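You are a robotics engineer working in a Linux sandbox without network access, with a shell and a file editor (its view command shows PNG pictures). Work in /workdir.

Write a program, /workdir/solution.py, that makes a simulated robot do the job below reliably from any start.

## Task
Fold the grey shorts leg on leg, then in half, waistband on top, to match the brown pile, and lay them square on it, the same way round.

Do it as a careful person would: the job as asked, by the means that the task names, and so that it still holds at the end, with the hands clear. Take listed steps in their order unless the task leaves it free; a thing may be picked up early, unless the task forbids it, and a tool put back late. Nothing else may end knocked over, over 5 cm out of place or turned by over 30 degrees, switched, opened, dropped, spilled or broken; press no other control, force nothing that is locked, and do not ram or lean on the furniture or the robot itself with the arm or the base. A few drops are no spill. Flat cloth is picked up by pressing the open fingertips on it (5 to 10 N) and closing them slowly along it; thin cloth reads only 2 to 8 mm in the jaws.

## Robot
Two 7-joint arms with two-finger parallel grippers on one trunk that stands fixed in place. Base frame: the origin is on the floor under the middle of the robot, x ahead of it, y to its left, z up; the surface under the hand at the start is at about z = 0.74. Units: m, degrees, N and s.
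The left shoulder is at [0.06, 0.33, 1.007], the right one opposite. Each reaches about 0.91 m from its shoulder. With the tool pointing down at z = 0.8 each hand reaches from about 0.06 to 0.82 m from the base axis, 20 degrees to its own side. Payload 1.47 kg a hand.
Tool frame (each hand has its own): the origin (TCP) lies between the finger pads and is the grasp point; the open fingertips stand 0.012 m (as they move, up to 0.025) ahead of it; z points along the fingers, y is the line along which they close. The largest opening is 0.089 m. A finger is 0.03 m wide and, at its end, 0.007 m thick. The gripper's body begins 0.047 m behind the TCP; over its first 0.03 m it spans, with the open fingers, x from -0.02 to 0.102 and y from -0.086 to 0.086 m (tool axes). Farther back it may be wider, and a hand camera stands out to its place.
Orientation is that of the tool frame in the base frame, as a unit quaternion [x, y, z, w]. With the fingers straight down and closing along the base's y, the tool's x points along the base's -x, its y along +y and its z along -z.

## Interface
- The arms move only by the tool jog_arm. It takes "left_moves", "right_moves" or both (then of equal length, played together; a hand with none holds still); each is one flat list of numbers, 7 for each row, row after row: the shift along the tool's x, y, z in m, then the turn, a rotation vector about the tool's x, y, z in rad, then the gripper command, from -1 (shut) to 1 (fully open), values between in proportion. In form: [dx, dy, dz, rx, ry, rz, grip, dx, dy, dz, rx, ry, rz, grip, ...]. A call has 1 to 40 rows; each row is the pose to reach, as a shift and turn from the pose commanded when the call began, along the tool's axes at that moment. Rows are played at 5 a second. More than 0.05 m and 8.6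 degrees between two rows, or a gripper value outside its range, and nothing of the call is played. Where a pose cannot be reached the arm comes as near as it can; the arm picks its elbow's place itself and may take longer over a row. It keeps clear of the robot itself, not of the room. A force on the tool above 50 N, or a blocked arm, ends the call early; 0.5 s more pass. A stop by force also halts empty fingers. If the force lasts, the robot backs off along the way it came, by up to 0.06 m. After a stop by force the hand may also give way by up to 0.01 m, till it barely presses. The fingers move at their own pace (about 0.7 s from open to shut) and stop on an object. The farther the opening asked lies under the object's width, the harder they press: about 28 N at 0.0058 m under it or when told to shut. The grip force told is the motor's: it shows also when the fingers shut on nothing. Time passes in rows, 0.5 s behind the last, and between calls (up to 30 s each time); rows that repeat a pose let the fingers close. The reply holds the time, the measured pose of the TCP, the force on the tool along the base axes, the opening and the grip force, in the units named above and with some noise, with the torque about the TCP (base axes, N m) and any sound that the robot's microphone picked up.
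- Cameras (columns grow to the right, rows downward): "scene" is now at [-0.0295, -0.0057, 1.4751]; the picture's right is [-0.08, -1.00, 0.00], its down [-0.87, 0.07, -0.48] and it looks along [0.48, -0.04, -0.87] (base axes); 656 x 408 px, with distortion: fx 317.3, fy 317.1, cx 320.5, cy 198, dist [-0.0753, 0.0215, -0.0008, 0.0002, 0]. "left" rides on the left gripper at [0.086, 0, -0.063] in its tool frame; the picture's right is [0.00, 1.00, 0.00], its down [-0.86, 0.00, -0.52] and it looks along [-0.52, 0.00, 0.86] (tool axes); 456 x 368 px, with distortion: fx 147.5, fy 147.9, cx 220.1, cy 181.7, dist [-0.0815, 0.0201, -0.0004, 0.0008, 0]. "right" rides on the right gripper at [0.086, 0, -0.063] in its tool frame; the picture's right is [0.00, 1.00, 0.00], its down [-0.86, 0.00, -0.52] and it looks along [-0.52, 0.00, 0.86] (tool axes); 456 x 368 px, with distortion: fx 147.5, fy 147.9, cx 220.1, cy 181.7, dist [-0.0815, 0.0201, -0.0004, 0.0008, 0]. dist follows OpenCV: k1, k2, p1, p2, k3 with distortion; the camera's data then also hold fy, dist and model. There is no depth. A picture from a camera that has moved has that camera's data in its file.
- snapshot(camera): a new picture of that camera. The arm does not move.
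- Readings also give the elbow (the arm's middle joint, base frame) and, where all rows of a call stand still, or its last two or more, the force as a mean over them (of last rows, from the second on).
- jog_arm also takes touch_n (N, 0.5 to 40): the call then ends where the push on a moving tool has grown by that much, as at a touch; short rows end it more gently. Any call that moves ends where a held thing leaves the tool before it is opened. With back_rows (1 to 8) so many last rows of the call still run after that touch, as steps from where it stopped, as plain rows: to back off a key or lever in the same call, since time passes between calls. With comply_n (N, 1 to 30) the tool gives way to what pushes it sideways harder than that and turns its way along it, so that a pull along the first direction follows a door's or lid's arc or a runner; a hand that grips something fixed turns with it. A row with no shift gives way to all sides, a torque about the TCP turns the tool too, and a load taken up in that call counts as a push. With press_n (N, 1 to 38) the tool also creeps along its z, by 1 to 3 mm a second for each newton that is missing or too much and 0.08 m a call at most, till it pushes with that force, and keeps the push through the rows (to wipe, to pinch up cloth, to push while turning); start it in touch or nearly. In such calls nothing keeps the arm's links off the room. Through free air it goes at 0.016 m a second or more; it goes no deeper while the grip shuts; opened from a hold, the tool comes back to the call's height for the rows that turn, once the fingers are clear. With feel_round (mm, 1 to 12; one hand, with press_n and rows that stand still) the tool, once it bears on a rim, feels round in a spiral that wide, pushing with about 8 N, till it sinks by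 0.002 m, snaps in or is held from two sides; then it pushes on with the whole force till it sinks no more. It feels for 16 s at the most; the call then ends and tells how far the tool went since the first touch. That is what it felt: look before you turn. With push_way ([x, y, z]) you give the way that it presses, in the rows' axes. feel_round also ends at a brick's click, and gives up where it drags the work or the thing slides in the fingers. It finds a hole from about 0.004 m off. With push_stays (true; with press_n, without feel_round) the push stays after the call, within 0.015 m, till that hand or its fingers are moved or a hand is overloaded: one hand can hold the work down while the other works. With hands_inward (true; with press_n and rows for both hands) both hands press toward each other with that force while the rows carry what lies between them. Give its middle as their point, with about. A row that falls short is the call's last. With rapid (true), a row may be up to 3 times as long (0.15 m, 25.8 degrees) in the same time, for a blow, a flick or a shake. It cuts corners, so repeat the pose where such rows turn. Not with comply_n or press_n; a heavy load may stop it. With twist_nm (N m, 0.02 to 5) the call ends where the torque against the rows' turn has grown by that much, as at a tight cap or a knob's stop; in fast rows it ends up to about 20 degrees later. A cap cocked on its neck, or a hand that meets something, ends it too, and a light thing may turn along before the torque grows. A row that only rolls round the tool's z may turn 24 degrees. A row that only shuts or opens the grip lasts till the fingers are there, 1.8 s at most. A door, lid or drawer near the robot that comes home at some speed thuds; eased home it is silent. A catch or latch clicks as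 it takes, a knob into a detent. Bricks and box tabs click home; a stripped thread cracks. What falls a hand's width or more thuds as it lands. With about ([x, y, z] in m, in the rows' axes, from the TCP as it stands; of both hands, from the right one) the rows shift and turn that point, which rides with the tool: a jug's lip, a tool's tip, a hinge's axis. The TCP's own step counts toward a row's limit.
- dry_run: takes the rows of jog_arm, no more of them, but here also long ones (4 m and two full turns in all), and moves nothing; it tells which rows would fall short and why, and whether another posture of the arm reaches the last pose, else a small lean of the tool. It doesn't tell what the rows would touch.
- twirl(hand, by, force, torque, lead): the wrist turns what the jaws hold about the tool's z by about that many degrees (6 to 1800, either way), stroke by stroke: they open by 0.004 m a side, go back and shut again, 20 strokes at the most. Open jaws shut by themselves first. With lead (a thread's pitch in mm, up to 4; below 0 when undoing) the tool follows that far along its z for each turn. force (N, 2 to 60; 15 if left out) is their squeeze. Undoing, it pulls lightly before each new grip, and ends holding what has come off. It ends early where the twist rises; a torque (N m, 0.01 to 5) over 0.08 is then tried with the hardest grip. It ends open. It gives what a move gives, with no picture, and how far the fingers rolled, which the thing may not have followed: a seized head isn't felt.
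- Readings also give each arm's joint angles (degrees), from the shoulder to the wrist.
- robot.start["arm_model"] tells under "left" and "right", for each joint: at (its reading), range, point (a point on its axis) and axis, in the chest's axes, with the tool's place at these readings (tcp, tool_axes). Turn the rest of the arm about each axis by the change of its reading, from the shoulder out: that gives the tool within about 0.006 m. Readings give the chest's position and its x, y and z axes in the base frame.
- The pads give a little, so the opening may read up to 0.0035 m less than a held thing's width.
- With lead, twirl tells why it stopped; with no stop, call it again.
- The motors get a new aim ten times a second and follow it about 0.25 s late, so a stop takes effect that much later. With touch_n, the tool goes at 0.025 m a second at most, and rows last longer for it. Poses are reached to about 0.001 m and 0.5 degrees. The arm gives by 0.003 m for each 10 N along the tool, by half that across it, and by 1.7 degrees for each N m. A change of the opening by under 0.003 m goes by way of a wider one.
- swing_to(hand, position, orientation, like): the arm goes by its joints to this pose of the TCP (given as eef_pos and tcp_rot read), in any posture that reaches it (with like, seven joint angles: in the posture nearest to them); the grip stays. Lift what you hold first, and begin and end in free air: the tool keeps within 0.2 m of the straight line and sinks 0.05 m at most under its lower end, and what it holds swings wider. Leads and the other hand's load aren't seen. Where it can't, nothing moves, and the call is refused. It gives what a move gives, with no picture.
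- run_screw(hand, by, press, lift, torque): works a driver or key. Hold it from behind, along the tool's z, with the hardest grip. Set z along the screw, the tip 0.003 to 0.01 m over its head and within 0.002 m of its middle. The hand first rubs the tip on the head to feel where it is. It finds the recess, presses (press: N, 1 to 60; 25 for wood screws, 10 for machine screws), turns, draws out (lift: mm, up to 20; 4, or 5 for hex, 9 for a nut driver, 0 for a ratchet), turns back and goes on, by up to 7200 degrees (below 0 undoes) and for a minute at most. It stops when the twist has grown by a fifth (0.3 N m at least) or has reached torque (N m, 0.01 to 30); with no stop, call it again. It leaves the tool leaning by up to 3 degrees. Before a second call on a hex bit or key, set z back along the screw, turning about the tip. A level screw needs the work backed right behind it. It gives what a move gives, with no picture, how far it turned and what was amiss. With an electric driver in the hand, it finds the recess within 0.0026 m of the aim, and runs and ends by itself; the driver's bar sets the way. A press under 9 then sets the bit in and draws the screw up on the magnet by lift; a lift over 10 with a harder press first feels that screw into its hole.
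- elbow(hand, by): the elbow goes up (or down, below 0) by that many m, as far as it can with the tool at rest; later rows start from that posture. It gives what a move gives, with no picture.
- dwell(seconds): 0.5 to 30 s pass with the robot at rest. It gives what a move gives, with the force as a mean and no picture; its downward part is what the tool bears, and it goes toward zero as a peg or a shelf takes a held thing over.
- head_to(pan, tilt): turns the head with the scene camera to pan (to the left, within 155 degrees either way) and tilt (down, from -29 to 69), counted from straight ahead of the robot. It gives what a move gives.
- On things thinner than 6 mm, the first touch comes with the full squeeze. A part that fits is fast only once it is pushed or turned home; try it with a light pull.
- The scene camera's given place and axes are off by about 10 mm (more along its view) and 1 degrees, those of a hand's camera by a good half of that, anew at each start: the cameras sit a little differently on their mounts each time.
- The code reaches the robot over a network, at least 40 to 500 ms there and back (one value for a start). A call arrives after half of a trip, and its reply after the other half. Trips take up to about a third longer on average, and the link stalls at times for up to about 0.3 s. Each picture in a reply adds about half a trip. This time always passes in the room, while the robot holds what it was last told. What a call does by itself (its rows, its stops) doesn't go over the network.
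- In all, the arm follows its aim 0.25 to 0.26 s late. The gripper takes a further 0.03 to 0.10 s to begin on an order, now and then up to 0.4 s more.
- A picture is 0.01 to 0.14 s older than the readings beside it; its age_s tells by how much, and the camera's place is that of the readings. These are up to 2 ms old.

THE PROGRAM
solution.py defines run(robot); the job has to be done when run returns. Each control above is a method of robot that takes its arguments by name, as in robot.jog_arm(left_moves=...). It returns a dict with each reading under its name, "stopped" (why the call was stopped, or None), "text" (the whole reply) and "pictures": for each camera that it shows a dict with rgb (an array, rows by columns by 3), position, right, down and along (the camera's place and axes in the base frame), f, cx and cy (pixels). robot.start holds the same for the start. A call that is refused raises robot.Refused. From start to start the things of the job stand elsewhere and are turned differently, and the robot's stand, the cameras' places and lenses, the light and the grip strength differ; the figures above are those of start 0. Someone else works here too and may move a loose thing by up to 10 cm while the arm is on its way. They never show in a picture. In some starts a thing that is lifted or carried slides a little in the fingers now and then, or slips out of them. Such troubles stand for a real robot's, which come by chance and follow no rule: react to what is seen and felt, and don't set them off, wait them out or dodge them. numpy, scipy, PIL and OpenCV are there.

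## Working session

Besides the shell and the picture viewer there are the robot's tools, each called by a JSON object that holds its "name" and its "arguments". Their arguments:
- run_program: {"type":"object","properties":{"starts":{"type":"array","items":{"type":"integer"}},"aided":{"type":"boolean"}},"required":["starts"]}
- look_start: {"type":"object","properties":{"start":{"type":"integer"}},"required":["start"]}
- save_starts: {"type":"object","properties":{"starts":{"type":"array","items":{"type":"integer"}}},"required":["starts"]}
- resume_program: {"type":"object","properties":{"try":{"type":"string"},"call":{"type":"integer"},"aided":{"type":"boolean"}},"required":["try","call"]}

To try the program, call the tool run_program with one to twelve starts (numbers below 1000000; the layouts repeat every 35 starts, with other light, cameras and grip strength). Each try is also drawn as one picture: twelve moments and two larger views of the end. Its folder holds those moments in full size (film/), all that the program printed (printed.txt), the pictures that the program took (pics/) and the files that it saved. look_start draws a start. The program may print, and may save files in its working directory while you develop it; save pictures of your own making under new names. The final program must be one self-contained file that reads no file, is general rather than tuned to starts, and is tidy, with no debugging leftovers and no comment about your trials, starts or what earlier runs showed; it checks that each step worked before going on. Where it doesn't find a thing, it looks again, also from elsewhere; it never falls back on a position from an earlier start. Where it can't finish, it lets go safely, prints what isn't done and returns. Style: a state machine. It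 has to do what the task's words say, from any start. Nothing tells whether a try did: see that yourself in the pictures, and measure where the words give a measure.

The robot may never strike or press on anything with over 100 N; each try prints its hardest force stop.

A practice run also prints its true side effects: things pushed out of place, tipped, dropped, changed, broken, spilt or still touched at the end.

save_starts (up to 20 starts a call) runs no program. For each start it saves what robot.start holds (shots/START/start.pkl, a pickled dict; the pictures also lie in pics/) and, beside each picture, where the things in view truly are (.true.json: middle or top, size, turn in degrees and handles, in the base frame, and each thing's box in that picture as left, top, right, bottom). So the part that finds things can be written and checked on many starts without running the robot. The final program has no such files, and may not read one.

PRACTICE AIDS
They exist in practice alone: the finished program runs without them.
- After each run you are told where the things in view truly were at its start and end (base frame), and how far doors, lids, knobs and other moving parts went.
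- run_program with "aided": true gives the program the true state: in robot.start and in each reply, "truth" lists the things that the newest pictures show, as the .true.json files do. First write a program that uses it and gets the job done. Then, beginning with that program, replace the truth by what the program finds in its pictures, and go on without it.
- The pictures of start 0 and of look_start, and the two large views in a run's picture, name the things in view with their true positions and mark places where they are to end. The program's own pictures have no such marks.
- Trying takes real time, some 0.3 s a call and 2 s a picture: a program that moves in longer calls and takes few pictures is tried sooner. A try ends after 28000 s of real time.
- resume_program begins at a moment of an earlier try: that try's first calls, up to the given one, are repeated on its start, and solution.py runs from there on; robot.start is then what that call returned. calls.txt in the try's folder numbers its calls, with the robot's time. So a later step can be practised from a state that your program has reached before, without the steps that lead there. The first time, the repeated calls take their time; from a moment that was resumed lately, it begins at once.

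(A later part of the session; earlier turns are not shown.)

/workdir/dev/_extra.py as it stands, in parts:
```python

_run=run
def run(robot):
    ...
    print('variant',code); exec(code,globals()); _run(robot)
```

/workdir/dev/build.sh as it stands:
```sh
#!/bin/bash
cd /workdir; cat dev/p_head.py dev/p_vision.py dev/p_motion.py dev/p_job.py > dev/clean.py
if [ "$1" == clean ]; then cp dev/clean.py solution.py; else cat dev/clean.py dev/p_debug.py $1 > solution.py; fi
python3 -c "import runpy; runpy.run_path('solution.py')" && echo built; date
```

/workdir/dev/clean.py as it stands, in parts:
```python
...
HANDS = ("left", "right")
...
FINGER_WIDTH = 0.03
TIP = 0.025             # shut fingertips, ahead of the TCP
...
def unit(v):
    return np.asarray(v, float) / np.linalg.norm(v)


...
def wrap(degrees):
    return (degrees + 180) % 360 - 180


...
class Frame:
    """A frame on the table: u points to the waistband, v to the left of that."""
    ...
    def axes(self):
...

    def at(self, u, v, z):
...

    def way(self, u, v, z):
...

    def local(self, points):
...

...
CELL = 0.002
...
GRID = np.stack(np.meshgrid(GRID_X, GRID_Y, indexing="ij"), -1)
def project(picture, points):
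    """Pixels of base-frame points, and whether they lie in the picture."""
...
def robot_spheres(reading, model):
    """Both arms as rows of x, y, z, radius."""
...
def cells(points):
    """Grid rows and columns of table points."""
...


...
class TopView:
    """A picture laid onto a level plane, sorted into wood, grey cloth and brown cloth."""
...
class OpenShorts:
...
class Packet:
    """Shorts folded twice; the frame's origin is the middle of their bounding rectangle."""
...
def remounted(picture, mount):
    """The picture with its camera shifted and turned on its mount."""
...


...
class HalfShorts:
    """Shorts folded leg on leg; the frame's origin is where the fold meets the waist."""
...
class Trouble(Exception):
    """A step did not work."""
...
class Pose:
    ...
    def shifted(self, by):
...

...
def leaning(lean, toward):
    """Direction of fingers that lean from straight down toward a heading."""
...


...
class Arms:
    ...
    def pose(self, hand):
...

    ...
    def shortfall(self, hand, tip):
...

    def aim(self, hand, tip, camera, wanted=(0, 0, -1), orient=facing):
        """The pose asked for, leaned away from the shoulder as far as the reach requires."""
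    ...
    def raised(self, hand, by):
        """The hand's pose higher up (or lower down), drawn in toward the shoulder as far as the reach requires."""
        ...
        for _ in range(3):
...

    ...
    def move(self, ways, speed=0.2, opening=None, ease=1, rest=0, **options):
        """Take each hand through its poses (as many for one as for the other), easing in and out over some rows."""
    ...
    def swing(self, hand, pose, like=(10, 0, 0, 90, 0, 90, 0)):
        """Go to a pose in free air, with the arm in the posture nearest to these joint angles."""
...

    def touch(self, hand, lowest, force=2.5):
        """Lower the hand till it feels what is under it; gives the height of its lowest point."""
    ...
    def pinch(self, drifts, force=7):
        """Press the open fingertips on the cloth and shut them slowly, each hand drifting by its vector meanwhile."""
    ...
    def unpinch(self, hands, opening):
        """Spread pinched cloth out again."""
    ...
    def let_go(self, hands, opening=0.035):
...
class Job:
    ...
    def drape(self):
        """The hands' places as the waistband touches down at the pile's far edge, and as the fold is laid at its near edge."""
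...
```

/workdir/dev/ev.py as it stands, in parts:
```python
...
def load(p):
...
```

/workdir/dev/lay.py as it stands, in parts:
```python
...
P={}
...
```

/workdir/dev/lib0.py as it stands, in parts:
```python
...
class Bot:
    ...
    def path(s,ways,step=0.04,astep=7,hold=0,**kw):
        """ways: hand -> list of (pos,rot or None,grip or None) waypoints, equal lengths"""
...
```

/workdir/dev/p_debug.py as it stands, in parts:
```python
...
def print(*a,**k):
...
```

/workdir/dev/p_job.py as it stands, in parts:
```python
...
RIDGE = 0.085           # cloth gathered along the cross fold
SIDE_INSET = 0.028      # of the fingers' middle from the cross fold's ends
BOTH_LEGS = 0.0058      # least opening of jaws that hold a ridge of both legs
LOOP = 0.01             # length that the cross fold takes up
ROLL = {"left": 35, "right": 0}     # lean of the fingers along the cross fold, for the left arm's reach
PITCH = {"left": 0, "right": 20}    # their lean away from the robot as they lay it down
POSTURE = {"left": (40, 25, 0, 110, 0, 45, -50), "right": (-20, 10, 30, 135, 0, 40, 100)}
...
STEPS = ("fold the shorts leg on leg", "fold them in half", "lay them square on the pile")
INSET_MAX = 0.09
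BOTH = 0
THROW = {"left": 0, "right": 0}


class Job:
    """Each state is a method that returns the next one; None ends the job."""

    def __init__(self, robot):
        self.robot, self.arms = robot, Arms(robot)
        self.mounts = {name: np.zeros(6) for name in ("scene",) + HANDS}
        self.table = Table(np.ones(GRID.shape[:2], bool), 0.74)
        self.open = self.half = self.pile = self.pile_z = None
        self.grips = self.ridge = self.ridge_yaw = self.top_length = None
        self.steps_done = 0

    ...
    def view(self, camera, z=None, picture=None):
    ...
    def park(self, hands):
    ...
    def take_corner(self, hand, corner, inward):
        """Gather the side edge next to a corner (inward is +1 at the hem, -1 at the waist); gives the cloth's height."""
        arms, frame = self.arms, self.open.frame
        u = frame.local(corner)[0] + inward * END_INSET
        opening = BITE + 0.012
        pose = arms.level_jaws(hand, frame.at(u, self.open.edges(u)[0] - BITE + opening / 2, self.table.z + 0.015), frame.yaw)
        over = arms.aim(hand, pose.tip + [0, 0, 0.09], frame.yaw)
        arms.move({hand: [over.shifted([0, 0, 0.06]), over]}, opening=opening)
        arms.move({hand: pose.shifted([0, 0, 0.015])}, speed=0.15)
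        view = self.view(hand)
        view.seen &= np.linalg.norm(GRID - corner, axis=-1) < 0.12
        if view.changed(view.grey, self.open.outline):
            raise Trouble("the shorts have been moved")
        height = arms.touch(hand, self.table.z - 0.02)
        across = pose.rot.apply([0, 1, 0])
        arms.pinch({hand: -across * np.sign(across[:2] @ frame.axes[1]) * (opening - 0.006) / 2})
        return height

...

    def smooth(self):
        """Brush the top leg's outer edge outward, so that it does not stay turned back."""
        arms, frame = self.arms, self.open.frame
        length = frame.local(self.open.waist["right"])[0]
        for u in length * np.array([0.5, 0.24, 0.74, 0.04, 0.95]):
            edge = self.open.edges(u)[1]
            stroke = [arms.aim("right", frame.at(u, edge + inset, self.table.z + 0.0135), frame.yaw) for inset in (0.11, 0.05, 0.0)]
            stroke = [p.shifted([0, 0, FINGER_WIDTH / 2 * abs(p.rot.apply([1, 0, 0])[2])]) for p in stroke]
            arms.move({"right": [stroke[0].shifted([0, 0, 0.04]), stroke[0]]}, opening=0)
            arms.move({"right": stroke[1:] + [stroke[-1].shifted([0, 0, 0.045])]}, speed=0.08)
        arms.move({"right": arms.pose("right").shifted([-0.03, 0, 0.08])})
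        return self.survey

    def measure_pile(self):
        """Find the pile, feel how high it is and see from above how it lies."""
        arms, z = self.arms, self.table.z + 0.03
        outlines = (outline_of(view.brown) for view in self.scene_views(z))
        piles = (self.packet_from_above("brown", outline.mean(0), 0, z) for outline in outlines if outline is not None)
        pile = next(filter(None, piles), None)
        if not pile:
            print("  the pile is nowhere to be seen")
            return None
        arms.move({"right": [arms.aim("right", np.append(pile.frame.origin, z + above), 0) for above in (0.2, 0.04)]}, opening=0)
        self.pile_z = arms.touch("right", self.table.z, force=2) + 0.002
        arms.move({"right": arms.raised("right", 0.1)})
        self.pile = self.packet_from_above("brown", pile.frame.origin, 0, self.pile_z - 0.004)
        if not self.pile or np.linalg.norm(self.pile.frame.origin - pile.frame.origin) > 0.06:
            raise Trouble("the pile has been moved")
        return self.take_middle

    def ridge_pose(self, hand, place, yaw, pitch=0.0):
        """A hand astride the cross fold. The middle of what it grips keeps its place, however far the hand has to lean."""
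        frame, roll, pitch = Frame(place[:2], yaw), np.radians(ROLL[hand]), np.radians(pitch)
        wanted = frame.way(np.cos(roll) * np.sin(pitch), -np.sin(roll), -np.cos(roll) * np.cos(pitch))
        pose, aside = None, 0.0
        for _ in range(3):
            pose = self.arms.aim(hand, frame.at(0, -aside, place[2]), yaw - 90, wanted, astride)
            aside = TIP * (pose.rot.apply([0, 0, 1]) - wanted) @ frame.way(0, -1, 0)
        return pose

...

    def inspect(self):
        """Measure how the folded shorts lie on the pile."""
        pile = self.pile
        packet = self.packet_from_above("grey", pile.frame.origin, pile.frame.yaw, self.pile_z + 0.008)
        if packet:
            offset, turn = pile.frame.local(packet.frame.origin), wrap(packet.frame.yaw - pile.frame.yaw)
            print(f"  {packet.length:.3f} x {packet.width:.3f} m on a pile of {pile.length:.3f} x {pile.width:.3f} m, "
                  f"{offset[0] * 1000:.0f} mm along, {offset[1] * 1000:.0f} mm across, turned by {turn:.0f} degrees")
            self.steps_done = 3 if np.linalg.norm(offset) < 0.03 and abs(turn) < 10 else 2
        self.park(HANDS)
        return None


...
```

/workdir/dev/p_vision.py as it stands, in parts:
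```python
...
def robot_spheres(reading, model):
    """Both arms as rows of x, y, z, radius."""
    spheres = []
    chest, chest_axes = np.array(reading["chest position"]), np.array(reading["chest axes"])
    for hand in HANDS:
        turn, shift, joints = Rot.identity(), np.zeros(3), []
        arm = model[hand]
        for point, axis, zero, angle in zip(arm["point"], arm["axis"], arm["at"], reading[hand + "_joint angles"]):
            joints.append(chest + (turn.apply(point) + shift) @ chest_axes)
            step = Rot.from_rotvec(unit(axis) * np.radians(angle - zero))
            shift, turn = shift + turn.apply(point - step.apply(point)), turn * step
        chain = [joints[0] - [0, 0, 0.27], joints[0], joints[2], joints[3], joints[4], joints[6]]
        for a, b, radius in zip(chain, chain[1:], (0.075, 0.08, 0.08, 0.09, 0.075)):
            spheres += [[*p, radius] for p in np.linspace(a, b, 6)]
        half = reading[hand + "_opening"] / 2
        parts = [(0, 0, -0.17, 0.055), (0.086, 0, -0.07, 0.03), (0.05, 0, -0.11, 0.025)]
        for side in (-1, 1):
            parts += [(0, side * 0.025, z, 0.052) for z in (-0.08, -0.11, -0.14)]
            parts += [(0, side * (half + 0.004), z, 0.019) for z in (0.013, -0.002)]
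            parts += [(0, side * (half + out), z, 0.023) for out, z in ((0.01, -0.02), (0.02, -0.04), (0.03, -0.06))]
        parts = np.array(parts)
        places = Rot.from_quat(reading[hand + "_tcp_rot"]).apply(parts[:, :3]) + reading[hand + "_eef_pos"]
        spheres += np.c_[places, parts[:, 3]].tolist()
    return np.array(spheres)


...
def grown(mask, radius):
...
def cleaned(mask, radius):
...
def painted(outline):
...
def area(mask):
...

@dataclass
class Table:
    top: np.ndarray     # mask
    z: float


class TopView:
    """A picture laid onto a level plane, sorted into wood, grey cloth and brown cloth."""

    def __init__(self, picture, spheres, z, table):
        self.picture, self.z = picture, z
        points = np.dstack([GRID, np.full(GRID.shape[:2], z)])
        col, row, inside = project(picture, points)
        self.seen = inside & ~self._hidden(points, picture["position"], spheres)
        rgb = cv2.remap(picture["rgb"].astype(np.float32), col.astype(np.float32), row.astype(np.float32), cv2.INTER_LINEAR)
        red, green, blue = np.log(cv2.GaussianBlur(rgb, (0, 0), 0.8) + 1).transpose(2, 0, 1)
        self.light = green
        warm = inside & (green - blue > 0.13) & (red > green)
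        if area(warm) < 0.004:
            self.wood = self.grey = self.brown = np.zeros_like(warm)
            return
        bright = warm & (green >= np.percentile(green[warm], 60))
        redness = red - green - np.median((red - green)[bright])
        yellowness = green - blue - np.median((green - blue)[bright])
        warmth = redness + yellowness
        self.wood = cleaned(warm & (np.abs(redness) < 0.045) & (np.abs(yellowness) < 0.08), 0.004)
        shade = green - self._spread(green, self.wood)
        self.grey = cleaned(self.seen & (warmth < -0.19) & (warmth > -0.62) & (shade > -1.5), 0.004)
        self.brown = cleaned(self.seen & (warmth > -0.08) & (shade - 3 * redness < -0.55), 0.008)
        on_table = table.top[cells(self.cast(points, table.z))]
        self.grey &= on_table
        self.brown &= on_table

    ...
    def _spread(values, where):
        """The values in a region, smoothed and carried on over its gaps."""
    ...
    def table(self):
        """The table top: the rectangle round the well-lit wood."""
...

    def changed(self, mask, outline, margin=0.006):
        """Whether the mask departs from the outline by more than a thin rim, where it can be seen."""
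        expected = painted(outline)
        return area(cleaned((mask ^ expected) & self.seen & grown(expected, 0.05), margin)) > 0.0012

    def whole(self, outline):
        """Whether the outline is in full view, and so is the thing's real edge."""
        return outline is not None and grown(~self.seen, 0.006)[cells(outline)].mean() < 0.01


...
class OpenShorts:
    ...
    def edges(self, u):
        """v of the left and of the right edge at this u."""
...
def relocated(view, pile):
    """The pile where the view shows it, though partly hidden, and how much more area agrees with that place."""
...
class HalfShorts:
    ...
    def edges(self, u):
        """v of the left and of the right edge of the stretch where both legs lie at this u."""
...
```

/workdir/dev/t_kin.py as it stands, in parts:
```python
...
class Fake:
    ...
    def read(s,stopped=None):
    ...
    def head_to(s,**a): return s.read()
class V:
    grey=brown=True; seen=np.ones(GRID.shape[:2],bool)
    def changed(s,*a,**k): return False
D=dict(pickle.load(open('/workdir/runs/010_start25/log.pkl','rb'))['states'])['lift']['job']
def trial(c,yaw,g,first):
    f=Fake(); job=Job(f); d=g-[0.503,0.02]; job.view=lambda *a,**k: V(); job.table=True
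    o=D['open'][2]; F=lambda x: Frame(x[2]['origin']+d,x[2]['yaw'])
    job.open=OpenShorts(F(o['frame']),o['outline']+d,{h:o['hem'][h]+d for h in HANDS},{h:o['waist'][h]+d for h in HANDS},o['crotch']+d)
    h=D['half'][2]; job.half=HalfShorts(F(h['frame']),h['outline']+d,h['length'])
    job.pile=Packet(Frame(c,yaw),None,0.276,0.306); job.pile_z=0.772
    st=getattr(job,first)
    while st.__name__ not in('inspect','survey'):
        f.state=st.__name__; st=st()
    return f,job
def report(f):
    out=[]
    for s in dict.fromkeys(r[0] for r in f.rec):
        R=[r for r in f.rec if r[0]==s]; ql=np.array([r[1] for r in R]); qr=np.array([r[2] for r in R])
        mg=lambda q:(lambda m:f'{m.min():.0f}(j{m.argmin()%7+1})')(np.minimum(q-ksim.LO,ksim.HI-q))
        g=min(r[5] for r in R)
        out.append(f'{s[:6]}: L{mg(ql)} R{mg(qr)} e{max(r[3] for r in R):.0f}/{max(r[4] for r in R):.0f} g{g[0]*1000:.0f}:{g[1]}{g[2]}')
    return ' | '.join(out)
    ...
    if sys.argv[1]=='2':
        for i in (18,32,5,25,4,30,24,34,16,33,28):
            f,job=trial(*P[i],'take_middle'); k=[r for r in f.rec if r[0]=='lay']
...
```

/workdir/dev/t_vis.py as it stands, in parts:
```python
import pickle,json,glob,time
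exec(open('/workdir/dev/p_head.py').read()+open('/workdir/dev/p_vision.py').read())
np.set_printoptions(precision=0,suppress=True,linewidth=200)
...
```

View /workdir/out/s.png

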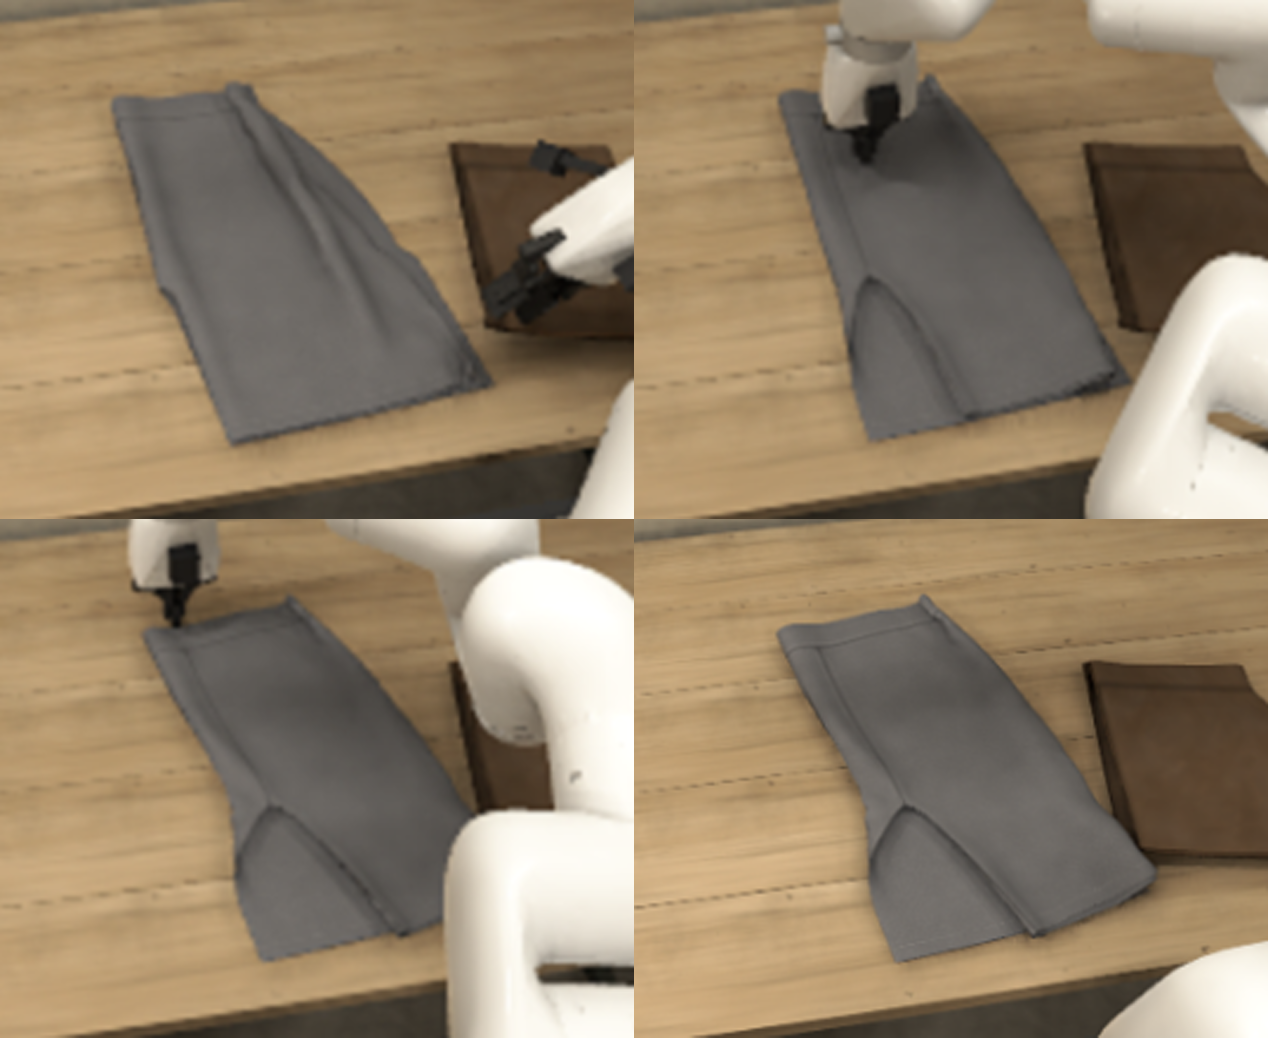

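```bash
cd /workdir; python3 - <<'EOF'
import cv2,glob,numpy as np,re
ims=[]
for r in sorted(glob.glob('/workdir/runs/01[235]_*')):
    import os
    t=open(r+('/debug.txt' if os.path.exists(r+'/debug.txt') else '/printed.txt')).read()
    a=t[t.index('fold_legs'):]; ts=[float(x) for x in re.findall(r' t=([\d.]+)',a)[:6]]
    for f in sorted(glob.glob(r+'/film/*.png')):
        s=int(re.search(r'_(\d+)s',f)[1])
        if ts[1]-0.6<=s<=ts[4]+0.5:
            i=cv2.imread(f)[50:290,200:520].copy(); cv2.putText(i,r[14:].replace('start','')+f' {s-ts[3]:.0f}',(4,14),0,0.5,(0,0,255),1); ims.append(i)
print(len(ims)); ims=ims[:20]; ims+=[ims[0]*0]*(-len(ims)%4)
cv2.imwrite('/workdir/out/s.png',np.vstack([np.hstack(ims[i:i+4]) for i in range(0,len(ims),4)]))
EOF
```

```text
6
```

View /workdir/out/s.png

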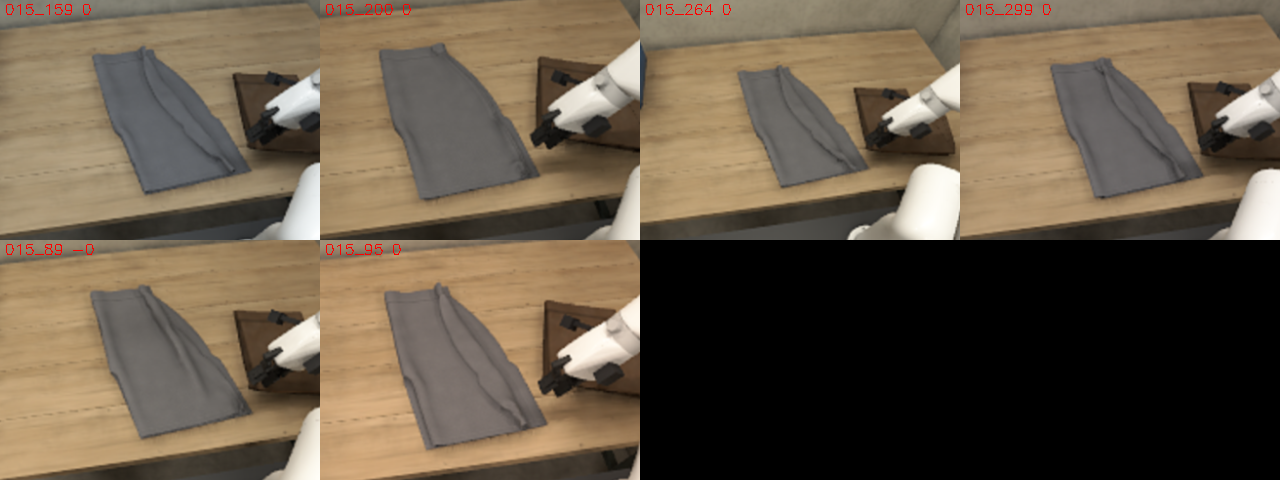

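```bash
cd /workdir/dev; cat > t_ch.py <<'EOF'
"""t_ch.py PREFIX.. : the moved-checks, offline"""
import sys,glob,json,pickle
exec(''.join(open(f'/workdir/dev/p_{n}.py').read() for n in('head','vision')))
from ev import load
def un(v):
    if isinstance(v,tuple) and v and v[0]=='DC':
        o=object.__new__(globals()[v[1]]); o.__dict__.update({k:un(x) for k,x in v[2].items()}); return o
    return {k:un(x) for k,x in v.items()} if isinstance(v,dict) else v
def views(r,state,cam):
    d=pickle.load(open(r+'/log.pkl','rb')); S=d['states']
    snaps=[n for n,k,x in d['log'] if k=='snapshot' and x['camera']==cam]; pics=sorted(glob.glob(r+f'/pics/*_{cam}.png'))[1:]
    for i,(name,st) in enumerate(S):
        if name==state:
            J=un(st['job']); end=S[i+1][1]['n'] if i+1<len(S) else 1e9
            for n,p in zip(snaps,pics):
                if st['n']<n<=end:
                    rd=[x for m,k,x in d['log'] if m<n and 'left_eef_pos' in x][-1]
                    yield J,remounted(load(p),J['mounts'][cam]),robot_spheres(rd,d['model']),rd
def rect(pic,z):
    c,w,_=project(pic,np.dstack([GRID,np.full(GRID.shape[:2],z)]))
    return cv2.remap(pic['rgb'],c.astype(np.float32),w.astype(np.float32),cv2.INTER_LINEAR)[:,:,::-1].copy()
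def show(v,outline,c,half):
    im=rect(v.picture,v.z); raw=im.copy(); im[v.grey]=im[v.grey]//2+np.array([120,0,0],np.uint8); im[v.wood]=im[v.wood]//2+np.array([0,100,0],np.uint8); im[~v.seen]//=3; im[cells(outline)]=(0,255,255)
    i,j=cells(c); h=int(half/CELL); crop=lambda a:cv2.resize(np.pad(a,((h,h),(h,h),(0,0)))[i:i+2*h,j:j+2*h][::-1,::-1],(330,330))
    return np.vstack([crop(raw),crop(im)])
if __name__=='__main__':
    ims=[]
    for J,pic,sp,rd in views('/workdir/runs/015_start95','take_waist','left'):
        v=TopView(pic,sp,0.745,J['table']); ims.append(show(v,J['open'].outline,J['open'].waist['left'],0.16))
    for r in('124','229'):
        J,pic,sp,rd=next(views('/workdir/runs/015_start'+r,'take_middle','scene'))
        v=TopView(pic,sp,0.745,J['table']); ims.append(show(v,J['half'].outline,J['half'].outline.mean(0),0.33))
    cv2.imwrite('/workdir/out/s.png',np.hstack(ims))
EOF
python3 t_ch.py
```

```text
(no output)
```

View /workdir/out/s.png

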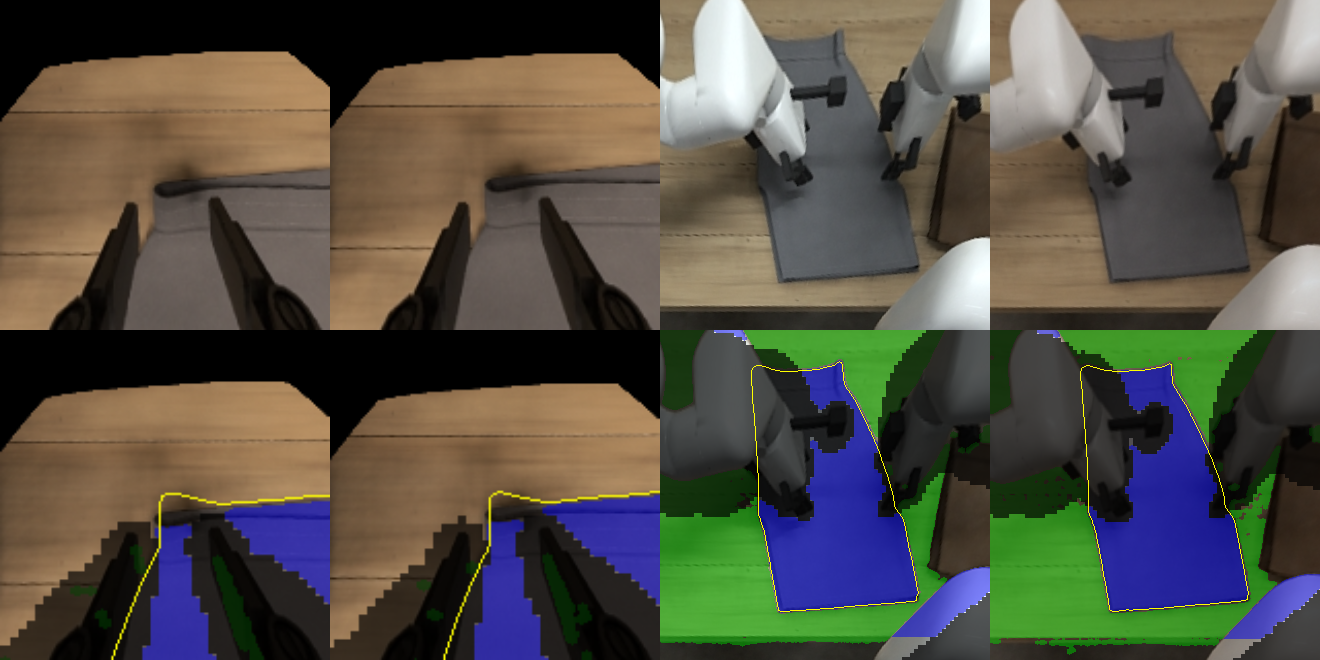

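```bash
cd /workdir/dev; python3 - <<'EOF'
p='/workdir/dev/p_vision.py'; s=open(p).read()
s=s.replace('''        if area(warm) < 0.004:
''','''        sample = warm & self.seen
        if area(sample) < 0.004:
''').replace('''bright = warm & (green >= np.percentile(green[warm], 60))''','''bright = sample & (green >= np.percentile(green[sample], 60))''')
s=s.replace('''shade = green - self._spread(green, self.wood)''','''shade = green - self._spread(green, self.wood & self.seen)''')
s=s.replace('''turn, shift, joints = Rot.identity(), np.zeros(3), []''','''turn, shift, joints, axes = Rot.identity(), np.zeros(3), [], []''')
s=s.replace('''            step = Rot.from_rotvec(unit(axis)''','''            axes.append(turn.apply(unit(axis)) @ chest_axes)
            step = Rot.from_rotvec(unit(axis)''')
s=s.replace('''        chain = [joints[0] - [0, 0, 0.27], joints[0], joints[2], joints[3], joints[4], joints[6]]
        for a, b, radius in zip(chain, chain[1:], (0.075, 0.08, 0.08, 0.09, 0.075)):''','''        forearm = joints[4] + axes[4] * ((joints[3] - joints[4]) @ axes[4])
        chain = [joints[0] - [0, 0, 0.27], joints[0], joints[2], joints[3], forearm, joints[4], joints[6]]
        for a, b, radius in zip(chain, chain[1:], (0.075, 0.08, 0.08, 0.08, 0.085, 0.075)):''')
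s=s.replace("np.linspace(a, b, 6)]","np.linspace(a, b, 8)]")
open(p,'w').write(s)
EOF
cat > t_x.py <<'EOF'
from t_ch import *
from multiprocessing import Pool
def f(r):
    out={}
    for state,cam in(('take_hem','right'),('take_waist','left'),('take_middle','scene')):
        for J,pic,sp,rd in list(views(r,state,cam))[:1]:
            v=TopView(pic,sp,0.745,J['table'])
            if cam=='scene': o=J['half'].outline
            else:
                o=J['open'].outline; c=(J['open'].hem if cam=='right' else J['open'].waist)['left']; v.seen&=np.linalg.norm(GRID-c,axis=-1)<0.16
            def stat(o,m):
                e=painted(o); return area(cleaned(((v.wood&e)|(v.grey&~e))&v.seen&grown(e,0.05),m))*1e4
            out[state]=[[stat(o,m)]+[min(stat(o+d*np.array([np.cos(a),np.sin(a)]),m) for a in np.arange(8)*np.pi/4) for d in(0.025,0.04)] for m in(0.006,0.008,0.01)]
    return out
R=Pool(8).map(f,sorted(glob.glob('/workdir/runs/01[35]_*')))
np.set_printoptions(precision=1,suppress=True,linewidth=200)
for k in R[0]:
    A=np.array([r[k] for r in R if k in r]); print(k,len(A))
    for i,m in enumerate((6,8,10)): print('  margin',m,'still max',np.sort(A[:,i,0])[-4:],'25mm min/med',A[:,i,1].min().round(1),np.median(A[:,i,1]).round(1),'40mm',A[:,i,2].min().round(1),np.median(A[:,i,2]).round(1))
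EOF
nproc; python3 t_x.py; python3 t_ch.py
```

```text
2
take_hem 24
  margin 6 still max [0.  0.  0.  1.3] 25mm min/med 5.5 16.4 40mm 9.4 22.5
  margin 8 still max [0. 0. 0. 0.] 25mm min/med 0.0 0.0 40mm 8.1 17.7
  margin 10 still max [0. 0. 0. 0.] 25mm min/med 0.0 0.0 40mm 4.9 15.7
take_waist 24
  margin 6 still max [1.9 2.2 2.6 3.2] 25mm min/med 1.6 6.8 40mm 8.7 9.8
  margin 8 still max [0.  0.  0.  2.6] 25mm min/med 0.0 6.1 40mm 8.2 9.0
  margin 10 still max [0. 0. 0. 0.] 25mm min/med 0.0 0.0 40mm 7.8 8.3
take_middle 23
  margin 6 still max [11.8 21.4 27.6 34.1] 25mm min/med 74.2 101.8 40mm 138.4 188.9
  margin 8 still max [11.  20.3 24.9 33. ] 25mm min/med 41.9 65.8 40mm 130.9 177.4
  margin 10 still max [ 7.8 18.7 23.7 30. ] 25mm min/med 5.3 13.6 40mm 120.5 152.8
```

View /workdir/out/s.png

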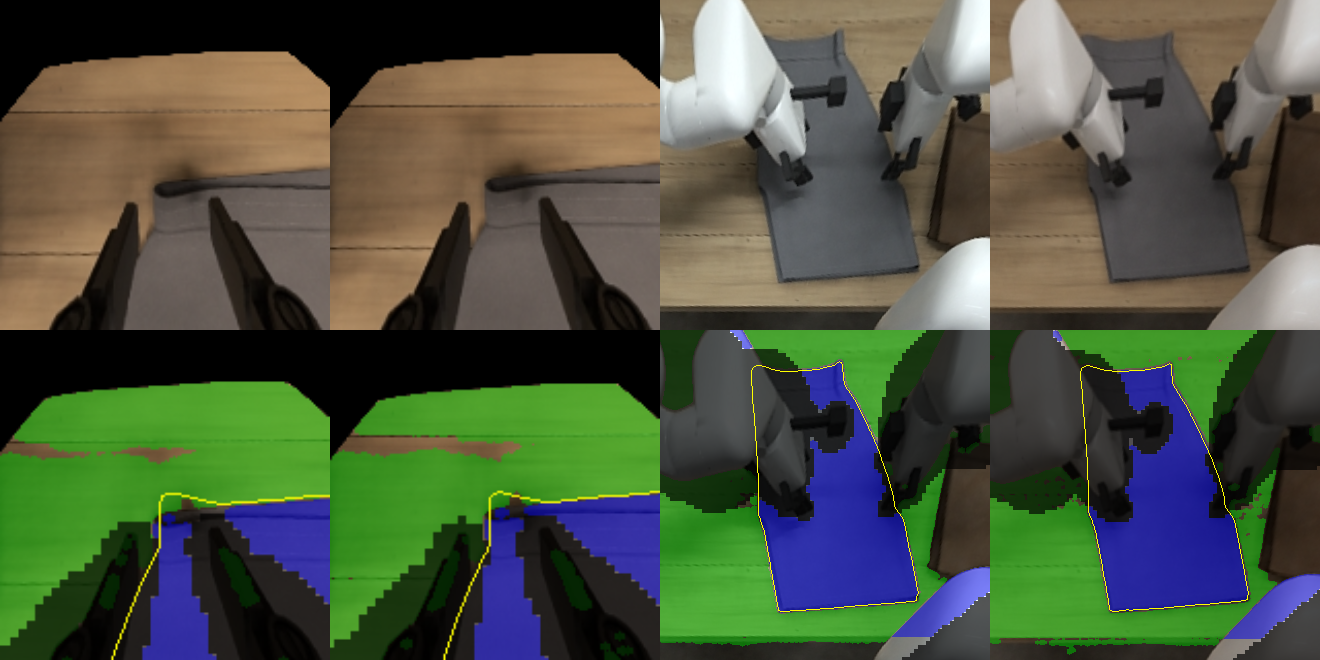

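```bash
cd /workdir; python3 - <<'EOF'
p='/workdir/dev/p_vision.py'; s=open(p).read()
s=s.replace("(0.075, 0.08, 0.08, 0.08, 0.085, 0.075)","(0.075, 0.08, 0.08, 0.08, 0.085, 0.085)")
old=s[s.index('    def changed('):s.index('    def whole(')]
s=s.replace(old,'''    def departure(self, outline):
        """Area where the grey cloth is seen to depart from the outline by more than a thin rim."""
        expected = painted(outline)
        return area(cleaned(np.where(expected, self.wood, self.grey) & self.seen & grown(expected, 0.05), 0.006))

''')
open(p,'w').write(s)
p='/workdir/dev/p_job.py'; s=open(p).read()
s=s.replace('''INSET_MAX = 0.09
BOTH = 0
THROW = {"left": 0, "right": 0}
''','''MOST_TILT = 22          # of the cross fold as it is laid down
''')
s=s.replace('''corner, axis=-1) < 0.12
        if view.changed(view.grey, self.open.outline):''','''corner, axis=-1) < 0.16
        if view.departure(self.open.outline) > 0.0006:''')
s=s.replace("self.grips = self.ridge = self.ridge_yaw = self.top_length = None","self.ridge = self.span = self.left_end = self.top_length = None")
a=s.index('    def smooth('); b=s.index('    def measure_pile(')
s=s[:a]+'''    def smooth(self):
        """Hold the top leg down and brush its outer edge outward, so that it does not stay turned back."""
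        arms, frame = self.arms, self.open.frame
        length = frame.local(self.open.waist["right"])[0]
        for u in length * np.array([0.5, 0.24, 0.74, 0.04, 0.95]):
            edge = self.open.edges(u)[1]
            held = min(edge + 0.2, -0.015)
            hold = arms.aim("left", frame.at(u, held, self.table.z + 0.03), frame.yaw, leaning(35, frame.yaw - 90))
            stroke = [arms.aim("right", frame.at(u, v, self.table.z + 0.0135), frame.yaw) for v in np.linspace(held - 0.09, edge, 3)]
            stroke = [p.shifted([0, 0, FINGER_WIDTH / 2 * abs(p.rot.apply([1, 0, 0])[2])]) for p in stroke]
            arms.move({"left": [hold.shifted([0, 0, 0.025]), hold], "right": [stroke[0].shifted([0, 0, 0.04]), stroke[0]]}, opening=0)
            arms.touch("left", self.table.z - 0.01)
            arms.move({"right": stroke[1:] + [stroke[-1].shifted([0, 0, 0.045])]}, speed=0.08)
            arms.move({"left": hold.shifted([0, 0, 0.025])})
        arms.move({"left": arms.raised("left", 0.08), "right": arms.pose("right").shifted([-0.03, 0, 0.08])})
        return self.survey

'''+s[b:]
a=s.index('    def ridge_pose('); b=s.index('    def inspect(')
s=s[:a]+'''    def astride_ridge(self, ridge):
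        """Both hands' poses on the cross fold. The middle of what a hand grips keeps its place, however far it has to lean."""
        frame, tilt, poses = Frame(ridge.left[:2], ridge.yaw), np.radians(ridge.tilt), {}
        along = frame.way(0, -np.cos(tilt), np.sin(tilt))
        for hand, place in zip(HANDS, (ridge.left, ridge.left + along * self.span)):
            roll, pitch = np.radians(ROLL[hand]) + tilt, np.radians(PITCH[hand] * ridge.laid)
            wanted, aside = frame.way(np.cos(roll) * np.sin(pitch), -np.sin(roll), -np.cos(roll) * np.cos(pitch)), 0.0
            for _ in range(3):
                poses[hand] = self.arms.aim(hand, place + along * aside, ridge.yaw - 90, wanted, astride)
                aside = TIP * (poses[hand].rot.apply([0, 0, 1]) - wanted) @ along
        return poses

    def move_ridge(self, way, **options):
        """Take the cross fold through these places."""
        poses = [self.astride_ridge(ridge) for ridge in way]
        self.arms.move({h: [both[h] for both in poses] for h in HANDS}, **options)
        self.ridge = way[-1]

    def take_middle(self):
        """Pinch both ends of the line for the cross fold."""
        arms, half, frame = self.arms, self.half, self.half.frame
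        self.top_length = (half.length / 2 + self.pile.length) / 2
        u = -self.top_length - LOOP
        left, right = half.edges(u)
        self.span = left - right - 2 * SIDE_INSET
        over = self.astride_ridge(Ridge(frame.at(u, left - SIDE_INSET, self.table.z + 0.16), frame.yaw))
        for hand in ("right", "left"):
            arms.swing(hand, over[hand], POSTURE[hand])
        arms.move(self.astride_ridge(Ridge(frame.at(u, left - SIDE_INSET, self.table.z + 0.035), frame.yaw)), opening=RIDGE)
        if self.view("scene").departure(half.outline) > 0.005:
            raise Trouble("the shorts have been moved")
        for hand in HANDS:
            arms.touch(hand, self.table.z - 0.02)
        arms.pinch({h: np.zeros(3) for h in HANDS})
        if any(arms.reading[h + "_opening"] < BOTH_LEGS for h in HANDS):
            arms.unpinch(HANDS, RIDGE)
            raise Trouble("the pinch caught the top leg only")
        self.ridge = Ridge(arms.pose("left").tip, frame.yaw)
        self.span = np.linalg.norm((arms.pose("right").tip - self.ridge.left)[:2])
        across = frame.local(half.outline)[:, 1]
        self.left_end = frame.local(self.ridge.left)[1] - (across.max() + across.min()) / 2
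        return self.lift

    def draped(self, laid):
        """The cross fold when this share of the shorts lies on the pile.

        Where the left arm is too short, the cloth rises from the pile along a slanting line: that tilts the fold
        and brings it to the left, while the part that lies stays square."""
        frame = self.pile.frame
        u = np.interp(laid, (0, 1), (self.top_length / 2 - 0.01, RIDGE / 2 - self.top_length / 2))
        hang = np.interp(laid, (0, 1), (self.top_length + LOOP - RIDGE / 2 + 0.01, 0.022))
        for step in np.arange(0, 2 * MOST_TILT + 60, 0.5):
            tilt, back = min(step, MOST_TILT), max(step - MOST_TILT, 0) * 0.002
            sin, cos = np.sin(np.radians(tilt)), np.cos(np.radians(tilt))
            left = frame.at(u - hang * sin ** 2 - back, self.left_end + hang * sin * cos, self.pile_z + hang * cos)
            if self.arms.shortfall("left", left + frame.way(0, -0.008, 0)) <= 0:
                break
        return Ridge(left, frame.yaw + tilt, tilt, laid)

    def lift(self):
        """Raise the fold line, so that waist and legs hang together."""
        top = Ridge(np.append(self.ridge.left[:2], self.pile_z + self.top_length + 0.015), self.ridge.yaw)
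        self.move_ridge(self.ridge.way_to(top), speed=0.12, ease=2)
        self.steps_done = 2
        return self.carry

    def carry(self):
        """Bring the hanging shorts over the pile's far edge, and follow the pile if it has been moved."""
        for _ in range(4):
            over = self.draped(0)
            over.left[2] += 0.04
            self.move_ridge(self.ridge.way_to(over), speed=0.15, ease=4, rest=3)
            self.view("scene")
            pile, gain = relocated(self.view("right", self.pile_z - 0.004), self.pile)
            print("  relocated", self.pile.frame.local(pile.frame.origin), pile.frame.yaw - self.pile.frame.yaw, round(gain, 4), "tilt", over.tilt)
            if gain < 0.003:
                return self.lay
            print("  the pile has been moved")
            self.pile = pile
        raise Trouble("the pile does not stay in one place")

    def lay(self):
        """Set the waistband down, draw the fold down to the pile's near edge, let go and stroke the fold over."""
        arms, frame = self.arms, self.pile.frame
        self.move_ridge([self.draped(laid) for laid in np.linspace(0, 1, 21)], speed=0.1, ease=2)
        self.view("scene")
        arms.let_go(HANDS, 0.03)
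        arms.move({h: [arms.pose(h).shifted(frame.way(-0.035, 0, up)) for up in (0.004, 0.04)] for h in HANDS}, speed=0.06)
        arms.move({"left": arms.pose("left").shifted([0.04, 0.06, 0.1]), "right": arms.pose("right").shifted([0.06, 0, 0.1])})
        self.park(["left"])
        return self.inspect

'''+s[b:]
s=s.replace('''class Job:''','''@dataclass
class Ridge:
    """The cross fold as the hands hold it."""
    left: np.ndarray    # the left hand's fingertips
    yaw: float
    tilt: float = 0.0   # right end up
    laid: float = 0.0   # share of the shorts that lies on the pile

    def way_to(self, other):
        return [Ridge(self.left + (other.left - self.left) * share, self.yaw + wrap(other.yaw - self.yaw) * share,
                      self.tilt + (other.tilt - self.tilt) * share) for share in np.linspace(0.1, 1, 10)]


class Job:''')
open(p,'w').write(s)
EOF
git diff --no-index --stat dev/v2/p_job.py dev/p_job.py | tail -1; grep -n "aside" dev/v2/p_job.py; sed -n 60,80p dev/t_kin.py
```

```text
196:        pose, aside = None, 0.0
198:            pose = self.arms.aim(hand, frame.at(u, v - aside, z), frame.yaw - 90, wanted, astride)
199:            aside = TIP * (pose.rot.apply([0, 0, 1]) - wanted) @ frame.way(0, -1, 0)
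            f,job=trial(*P[i],'take_middle'); k=[r for r in f.rec if r[0]=='lay']
            print(i,report(f),(job.drape()[0][:2]*1000),k[len(k)//2+2][2])
    else:
        for g in ([.503,-.08],[.503,-.03],[.503,.02],[.553,.07],[.503,.12],[.553,-.08],[.45,.02],[.6,.02],[.503,.2]):
            try: f,job=trial(*P[4][:2],np.array(g),'take_hem'); print(g,report(f))
            except Trouble as t: print(g,t)bash: git: command not found
```

```bash
cd /workdir/dev; python3 - <<'EOF'
p='t_kin.py'; s=open(p).read()
a=s.index('class V:'); b=s.index('def report(f)')
s=s[:a]+'''class V:
    grey=brown=True; seen=np.ones(GRID.shape[:2],bool)
    def departure(s,*a,**k): return 0
relocated=lambda v,p:(p,0)
_print=print
D=dict(pickle.load(open('/workdir/runs/013_start43/log.pkl','rb'))['states'])['lift']['job']
def trial(c,yaw,g,first):
    global print
    f=Fake(); job=Job(f); d=g-[0.503,0.02]; job.view=lambda *a,**k: V()
    o=D['open'][2]; F=lambda x: Frame(x[2]['origin']+d,x[2]['yaw'])
    job.open=OpenShorts(F(o['frame']),o['outline']+d,{h:o['hem'][h]+d for h in HANDS},{h:o['waist'][h]+d for h in HANDS})
    h=D['half'][2]; job.half=HalfShorts(F(h['frame']),h['outline']+d,h['length'],h['lower_leg'])
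    job.pile=Packet(Frame(c,yaw),None,0.276,0.306); job.pile_z=0.772
    st=getattr(job,first); print=lambda *a:0
    try:
      while st.__name__ not in('inspect','survey'):
        f.state=st.__name__; st=st(); job.table.z=0.74
    finally: print=_print
    return f,job
'''+s[b:]
s=s.replace("(18,32,5,25,4,30,24,34,16,33,28)","(19,18,32,5,25,4,30,24,34,16,33,28)").replace("trial(*P[i],'take_middle'); k=[r for r in f.rec if r[0]=='lay']","trial(*P.get(i,(np.array([.448,-.603]),-10,np.array([.503,-.08]))),'take_middle')").replace("(job.drape()[0][:2]*1000),k[len(k)//2+2][2]","[job.draped(x).tilt for x in(0,.2,.4)]")
open(p,'w').write(s)
EOF
(python3 t_kin.py 2 > /tmp/k2.txt 2>&1 &) ; python3 t_kin.py 1; sleep 20; cat /tmp/k2.txt
```

```text
[0.503, -0.08] take_h: L71(j4) R42(j4) e0/0 g131:04 | take_w: L46(j4) R42(j4) e0/0 g133:34 | fold_l: L43(j2) R24(j4) e0/0 g110:35 | smooth: L48(j2) R13(j4) e0/0 g44:55
[0.503, -0.03] take_h: L71(j4) R49(j4) e0/0 g110:04 | take_w: L56(j4) R51(j4) e0/0 g130:34 | fold_l: L48(j2) R20(j4) e0/0 g85:25 | smooth: L51(j4) R13(j4) e0/0 g44:55
[0.503, 0.02] take_h: L71(j4) R56(j4) e0/0 g99:04 | take_w: L62(j4) R62(j4) e0/0 g126:34 | fold_l: L50(j2) R16(j4) e0/0 g68:24 | smooth: L44(j4) R13(j4) e0/0 g44:55
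[0.553, 0.07] take_h: L71(j4) R44(j4) e0/0 g82:03 | take_w: L45(j4) R67(j2) e0/0 g54:24 | fold_l: L48(j2) R22(j4) e0/0 g23:24 | smooth: L41(j4) R21(j4) e0/0 g44:55
[0.503, 0.12] take_h: L71(j4) R45(j4) e0/0 g5:03 | take_w: L64(j4) R64(j2) e0/0 g109:05 | fold_l: L53(j4) R13(j4) e0/0 g25:24 | smooth: L28(j4) R16(j4) e0/0 g44:55
[0.553, -0.08] take_h: L71(j4) R47(j4) e0/0 g176:04 | take_w: L37(j4) R47(j4) e0/0 g89:34 | fold_l: L33(j2) R31(j4) e0/0 g89:35 | smooth: L44(j2) R20(j4) e0/0 g45:55
[0.45, 0.02] take_h: L71(j4) R50(j4) e0/0 g46:04 | take_w: L74(j2) R58(j4) e0/0 g85:05 | fold_l: L53(j4) R8(j4) e0/0 g87:05 | smooth: L41(j4) R4(j4) e0/0 g44:55
[0.6, 0.02] take_h: L71(j4) R46(j4) e0/0 g178:03 | take_w: L42(j4) R70(j2) e0/0 g49:34 | fold_l: L36(j2) R31(j4) e0/0 g35:35 | smooth: L43(j2) R23(j1) e0/0 g44:55
[0.503, 0.2] take_h: L71(j4) R41(j2) e0/0 g13:03 | take_w: L54(j4) R49(j2) e0/0 g85:13 | fold_l: L54(j4) R21(j4) e0/0 g-11:24 | smooth: L17(j4) R22(j4) e0/0 g44:55
19 take_m: L66(j4) R45(j4) e0/0 g124:75 | lift: L66(j4) R45(j4) e0/0 g124:75 | carry: L45(j4) R66(j4) e0/0 g124:75 | lay: L44(j2) R33(j4) e0/0 g123:73 [np.float64(18.0), np.float64(13.5), np.float64(7.5)]
18 take_m: L60(j4) R46(j4) e0/0 g124:75 | lift: L60(j4) R46(j4) e0/0 g124:75 | carry: L44(j4) R54(j4) e0/0 g113:73 | lay: L42(j2) R54(j4) e0/0 g78:30 [np.float64(1.5), np.float64(0.0), np.float64(0.0)]
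32 take_m: L53(j7) R47(j4) e0/0 g124:75 | lift: L55(j7) R47(j4) e0/0 g124:75 | carry: L49(j4) R54(j4) e0/0 g124:75 | lay: L49(j4) R53(j4) e0/0 g125:74 [np.float64(0.0), np.float64(0.0), np.float64(0.0)]
5 take_m: L53(j7) R47(j4) e0/0 g124:75 | lift: L55(j7) R47(j4) e0/0 g124:75 | carry: L44(j4) R53(j4) e0/0 g124:75 | lay: L44(j4) R33(j4) e0/0 g129:75 [np.float64(9.5), np.float64(2.0), np.float64(0.0)]
25 take_m: L53(j7) R47(j4) e0/0 g124:75 | lift: L55(j7) R47(j4) e0/0 g124:75 | carry: L44(j4) R59(j4) e0/0 g124:75 | lay: L44(j4) R18(j4) e0/0 g129:75 [np.float64(12.0), np.float64(2.5), np.float64(0.0)]
4 take_m: L53(j7) R47(j4) e0/0 g124:75 | lift: L55(j7) R47(j4) e0/0 g124:75 | carry: L44(j4) R56(j4) e0/0 g124:75 | lay: L45(j4) R28(j4) e0/0 g127:75 [np.float64(1.5), np.float64(0.0), np.float64(0.0)]
30 take_m: L53(j7) R47(j4) e0/0 g124:75 | lift: L55(j7) R47(j4) e0/0 g124:75 | carry: L52(j4) R70(j4) e0/0 g124:75 | lay: L53(j4) R43(j4) e0/0 g66:30 [np.float64(0.0), np.float64(0.0), np.float64(0.0)]
24 take_m: L55(j7) R57(j7) e0/0 g124:75 | lift: L56(j7) R58(j7) e0/0 g124:75 | carry: L45(j4) R64(j4) e0/0 g124:75 | lay: L45(j4) R18(j4) e0/0 g127:75 [np.float64(0.0), np.float64(0.0), np.float64(0.0)]
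34 take_m: L48(j7) R50(j4) e0/0 g124:75 | lift: L49(j7) R50(j4) e0/0 g124:75 | carry: L54(j4) R71(j4) e0/0 g124:75 | lay: L54(j4) R35(j4) e0/0 g111:30 [np.float64(0.0), np.float64(0.0), np.float64(0.0)]
16 take_m: L53(j7) R47(j4) e0/0 g124:75 | lift: L55(j7) R47(j4) e0/0 g124:75 | carry: L52(j4) R72(j4) e0/0 g124:75 | lay: L52(j4) R15(j4) e0/0 g107:50 [np.float64(0.0), np.float64(0.0), np.float64(0.0)]
33 take_m: L48(j7) R50(j4) e0/0 g124:75 | lift: L49(j7) R50(j4) e0/0 g124:75 | carry: L54(j4) R73(j7) e0/0 g124:75 | lay: L55(j4) R20(j4) e0/0 g102:50 [np.float64(0.0), np.float64(0.0), np.float64(0.0)]
28 take_m: L43(j7) R48(j7) e0/0 g124:75 | lift: L45(j7) R49(j7) e0/0 g124:75 | carry: L54(j4) R65(j7) e0/0 g124:75 | lay: L56(j4) R15(j4) e0/0 g124:75 [np.float64(0.0), np.float64(0.0), np.float64(0.0)]
```

```bash
cd /workdir; python3 dev/res.py runs/015_start89 smooth
```

```text
built
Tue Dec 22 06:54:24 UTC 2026
resume runs/015_start89 call 32
```

{"name": "resume_program", "arguments": {"try": "runs/015_start89", "call": 32, "aided": true}}

```text
start 89: the program ran to its end; ended at 212 s after 58 calls; force stops 0; side effects: none; picture: runs/016_start89/film.png
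truly, at the start (base frame, m): grey work shorts middle [0.503, -0.08, 0.743], its own corners (two of the hem, then the upper outer ends) [[0.244, 0.22, 0.746], [0.288, -0.413, 0.746], [0.758, -0.261, 0.747], [0.73, 0.131, 0.751]], the middle of its top edge [0.744, -0.063, 0.742], 100% lying open; folded brown shorts middle [0.444, -0.607, 0.764], turned -99.0 degrees; folded brown shorts middle [0.45, -0.602, 0.748], turned -102.0 degrees
truly, at the end (base frame, m): grey work shorts middle [0.441, -0.585, 0.782], its own corners (two of the hem, then the upper outer ends) [[0.45, -0.744, 0.773], [0.5, -0.764, 0.764], [0.583, -0.668, 0.774], [0.568, -0.662, 0.797]], the middle of its top edge [0.611, -0.482, 0.789], 31% lying open; blue wash basket middle [0.76, 0.43, 0.78], turned -90.0 degrees
  relocated [-0.001 -0.   ] 0.0 0.0 tilt 18.5
  0.281 x 0.298 m on a pile of 0.273 x 0.302 m, 2 mm along, 1 mm across, turned by -0 degrees
Done.
```

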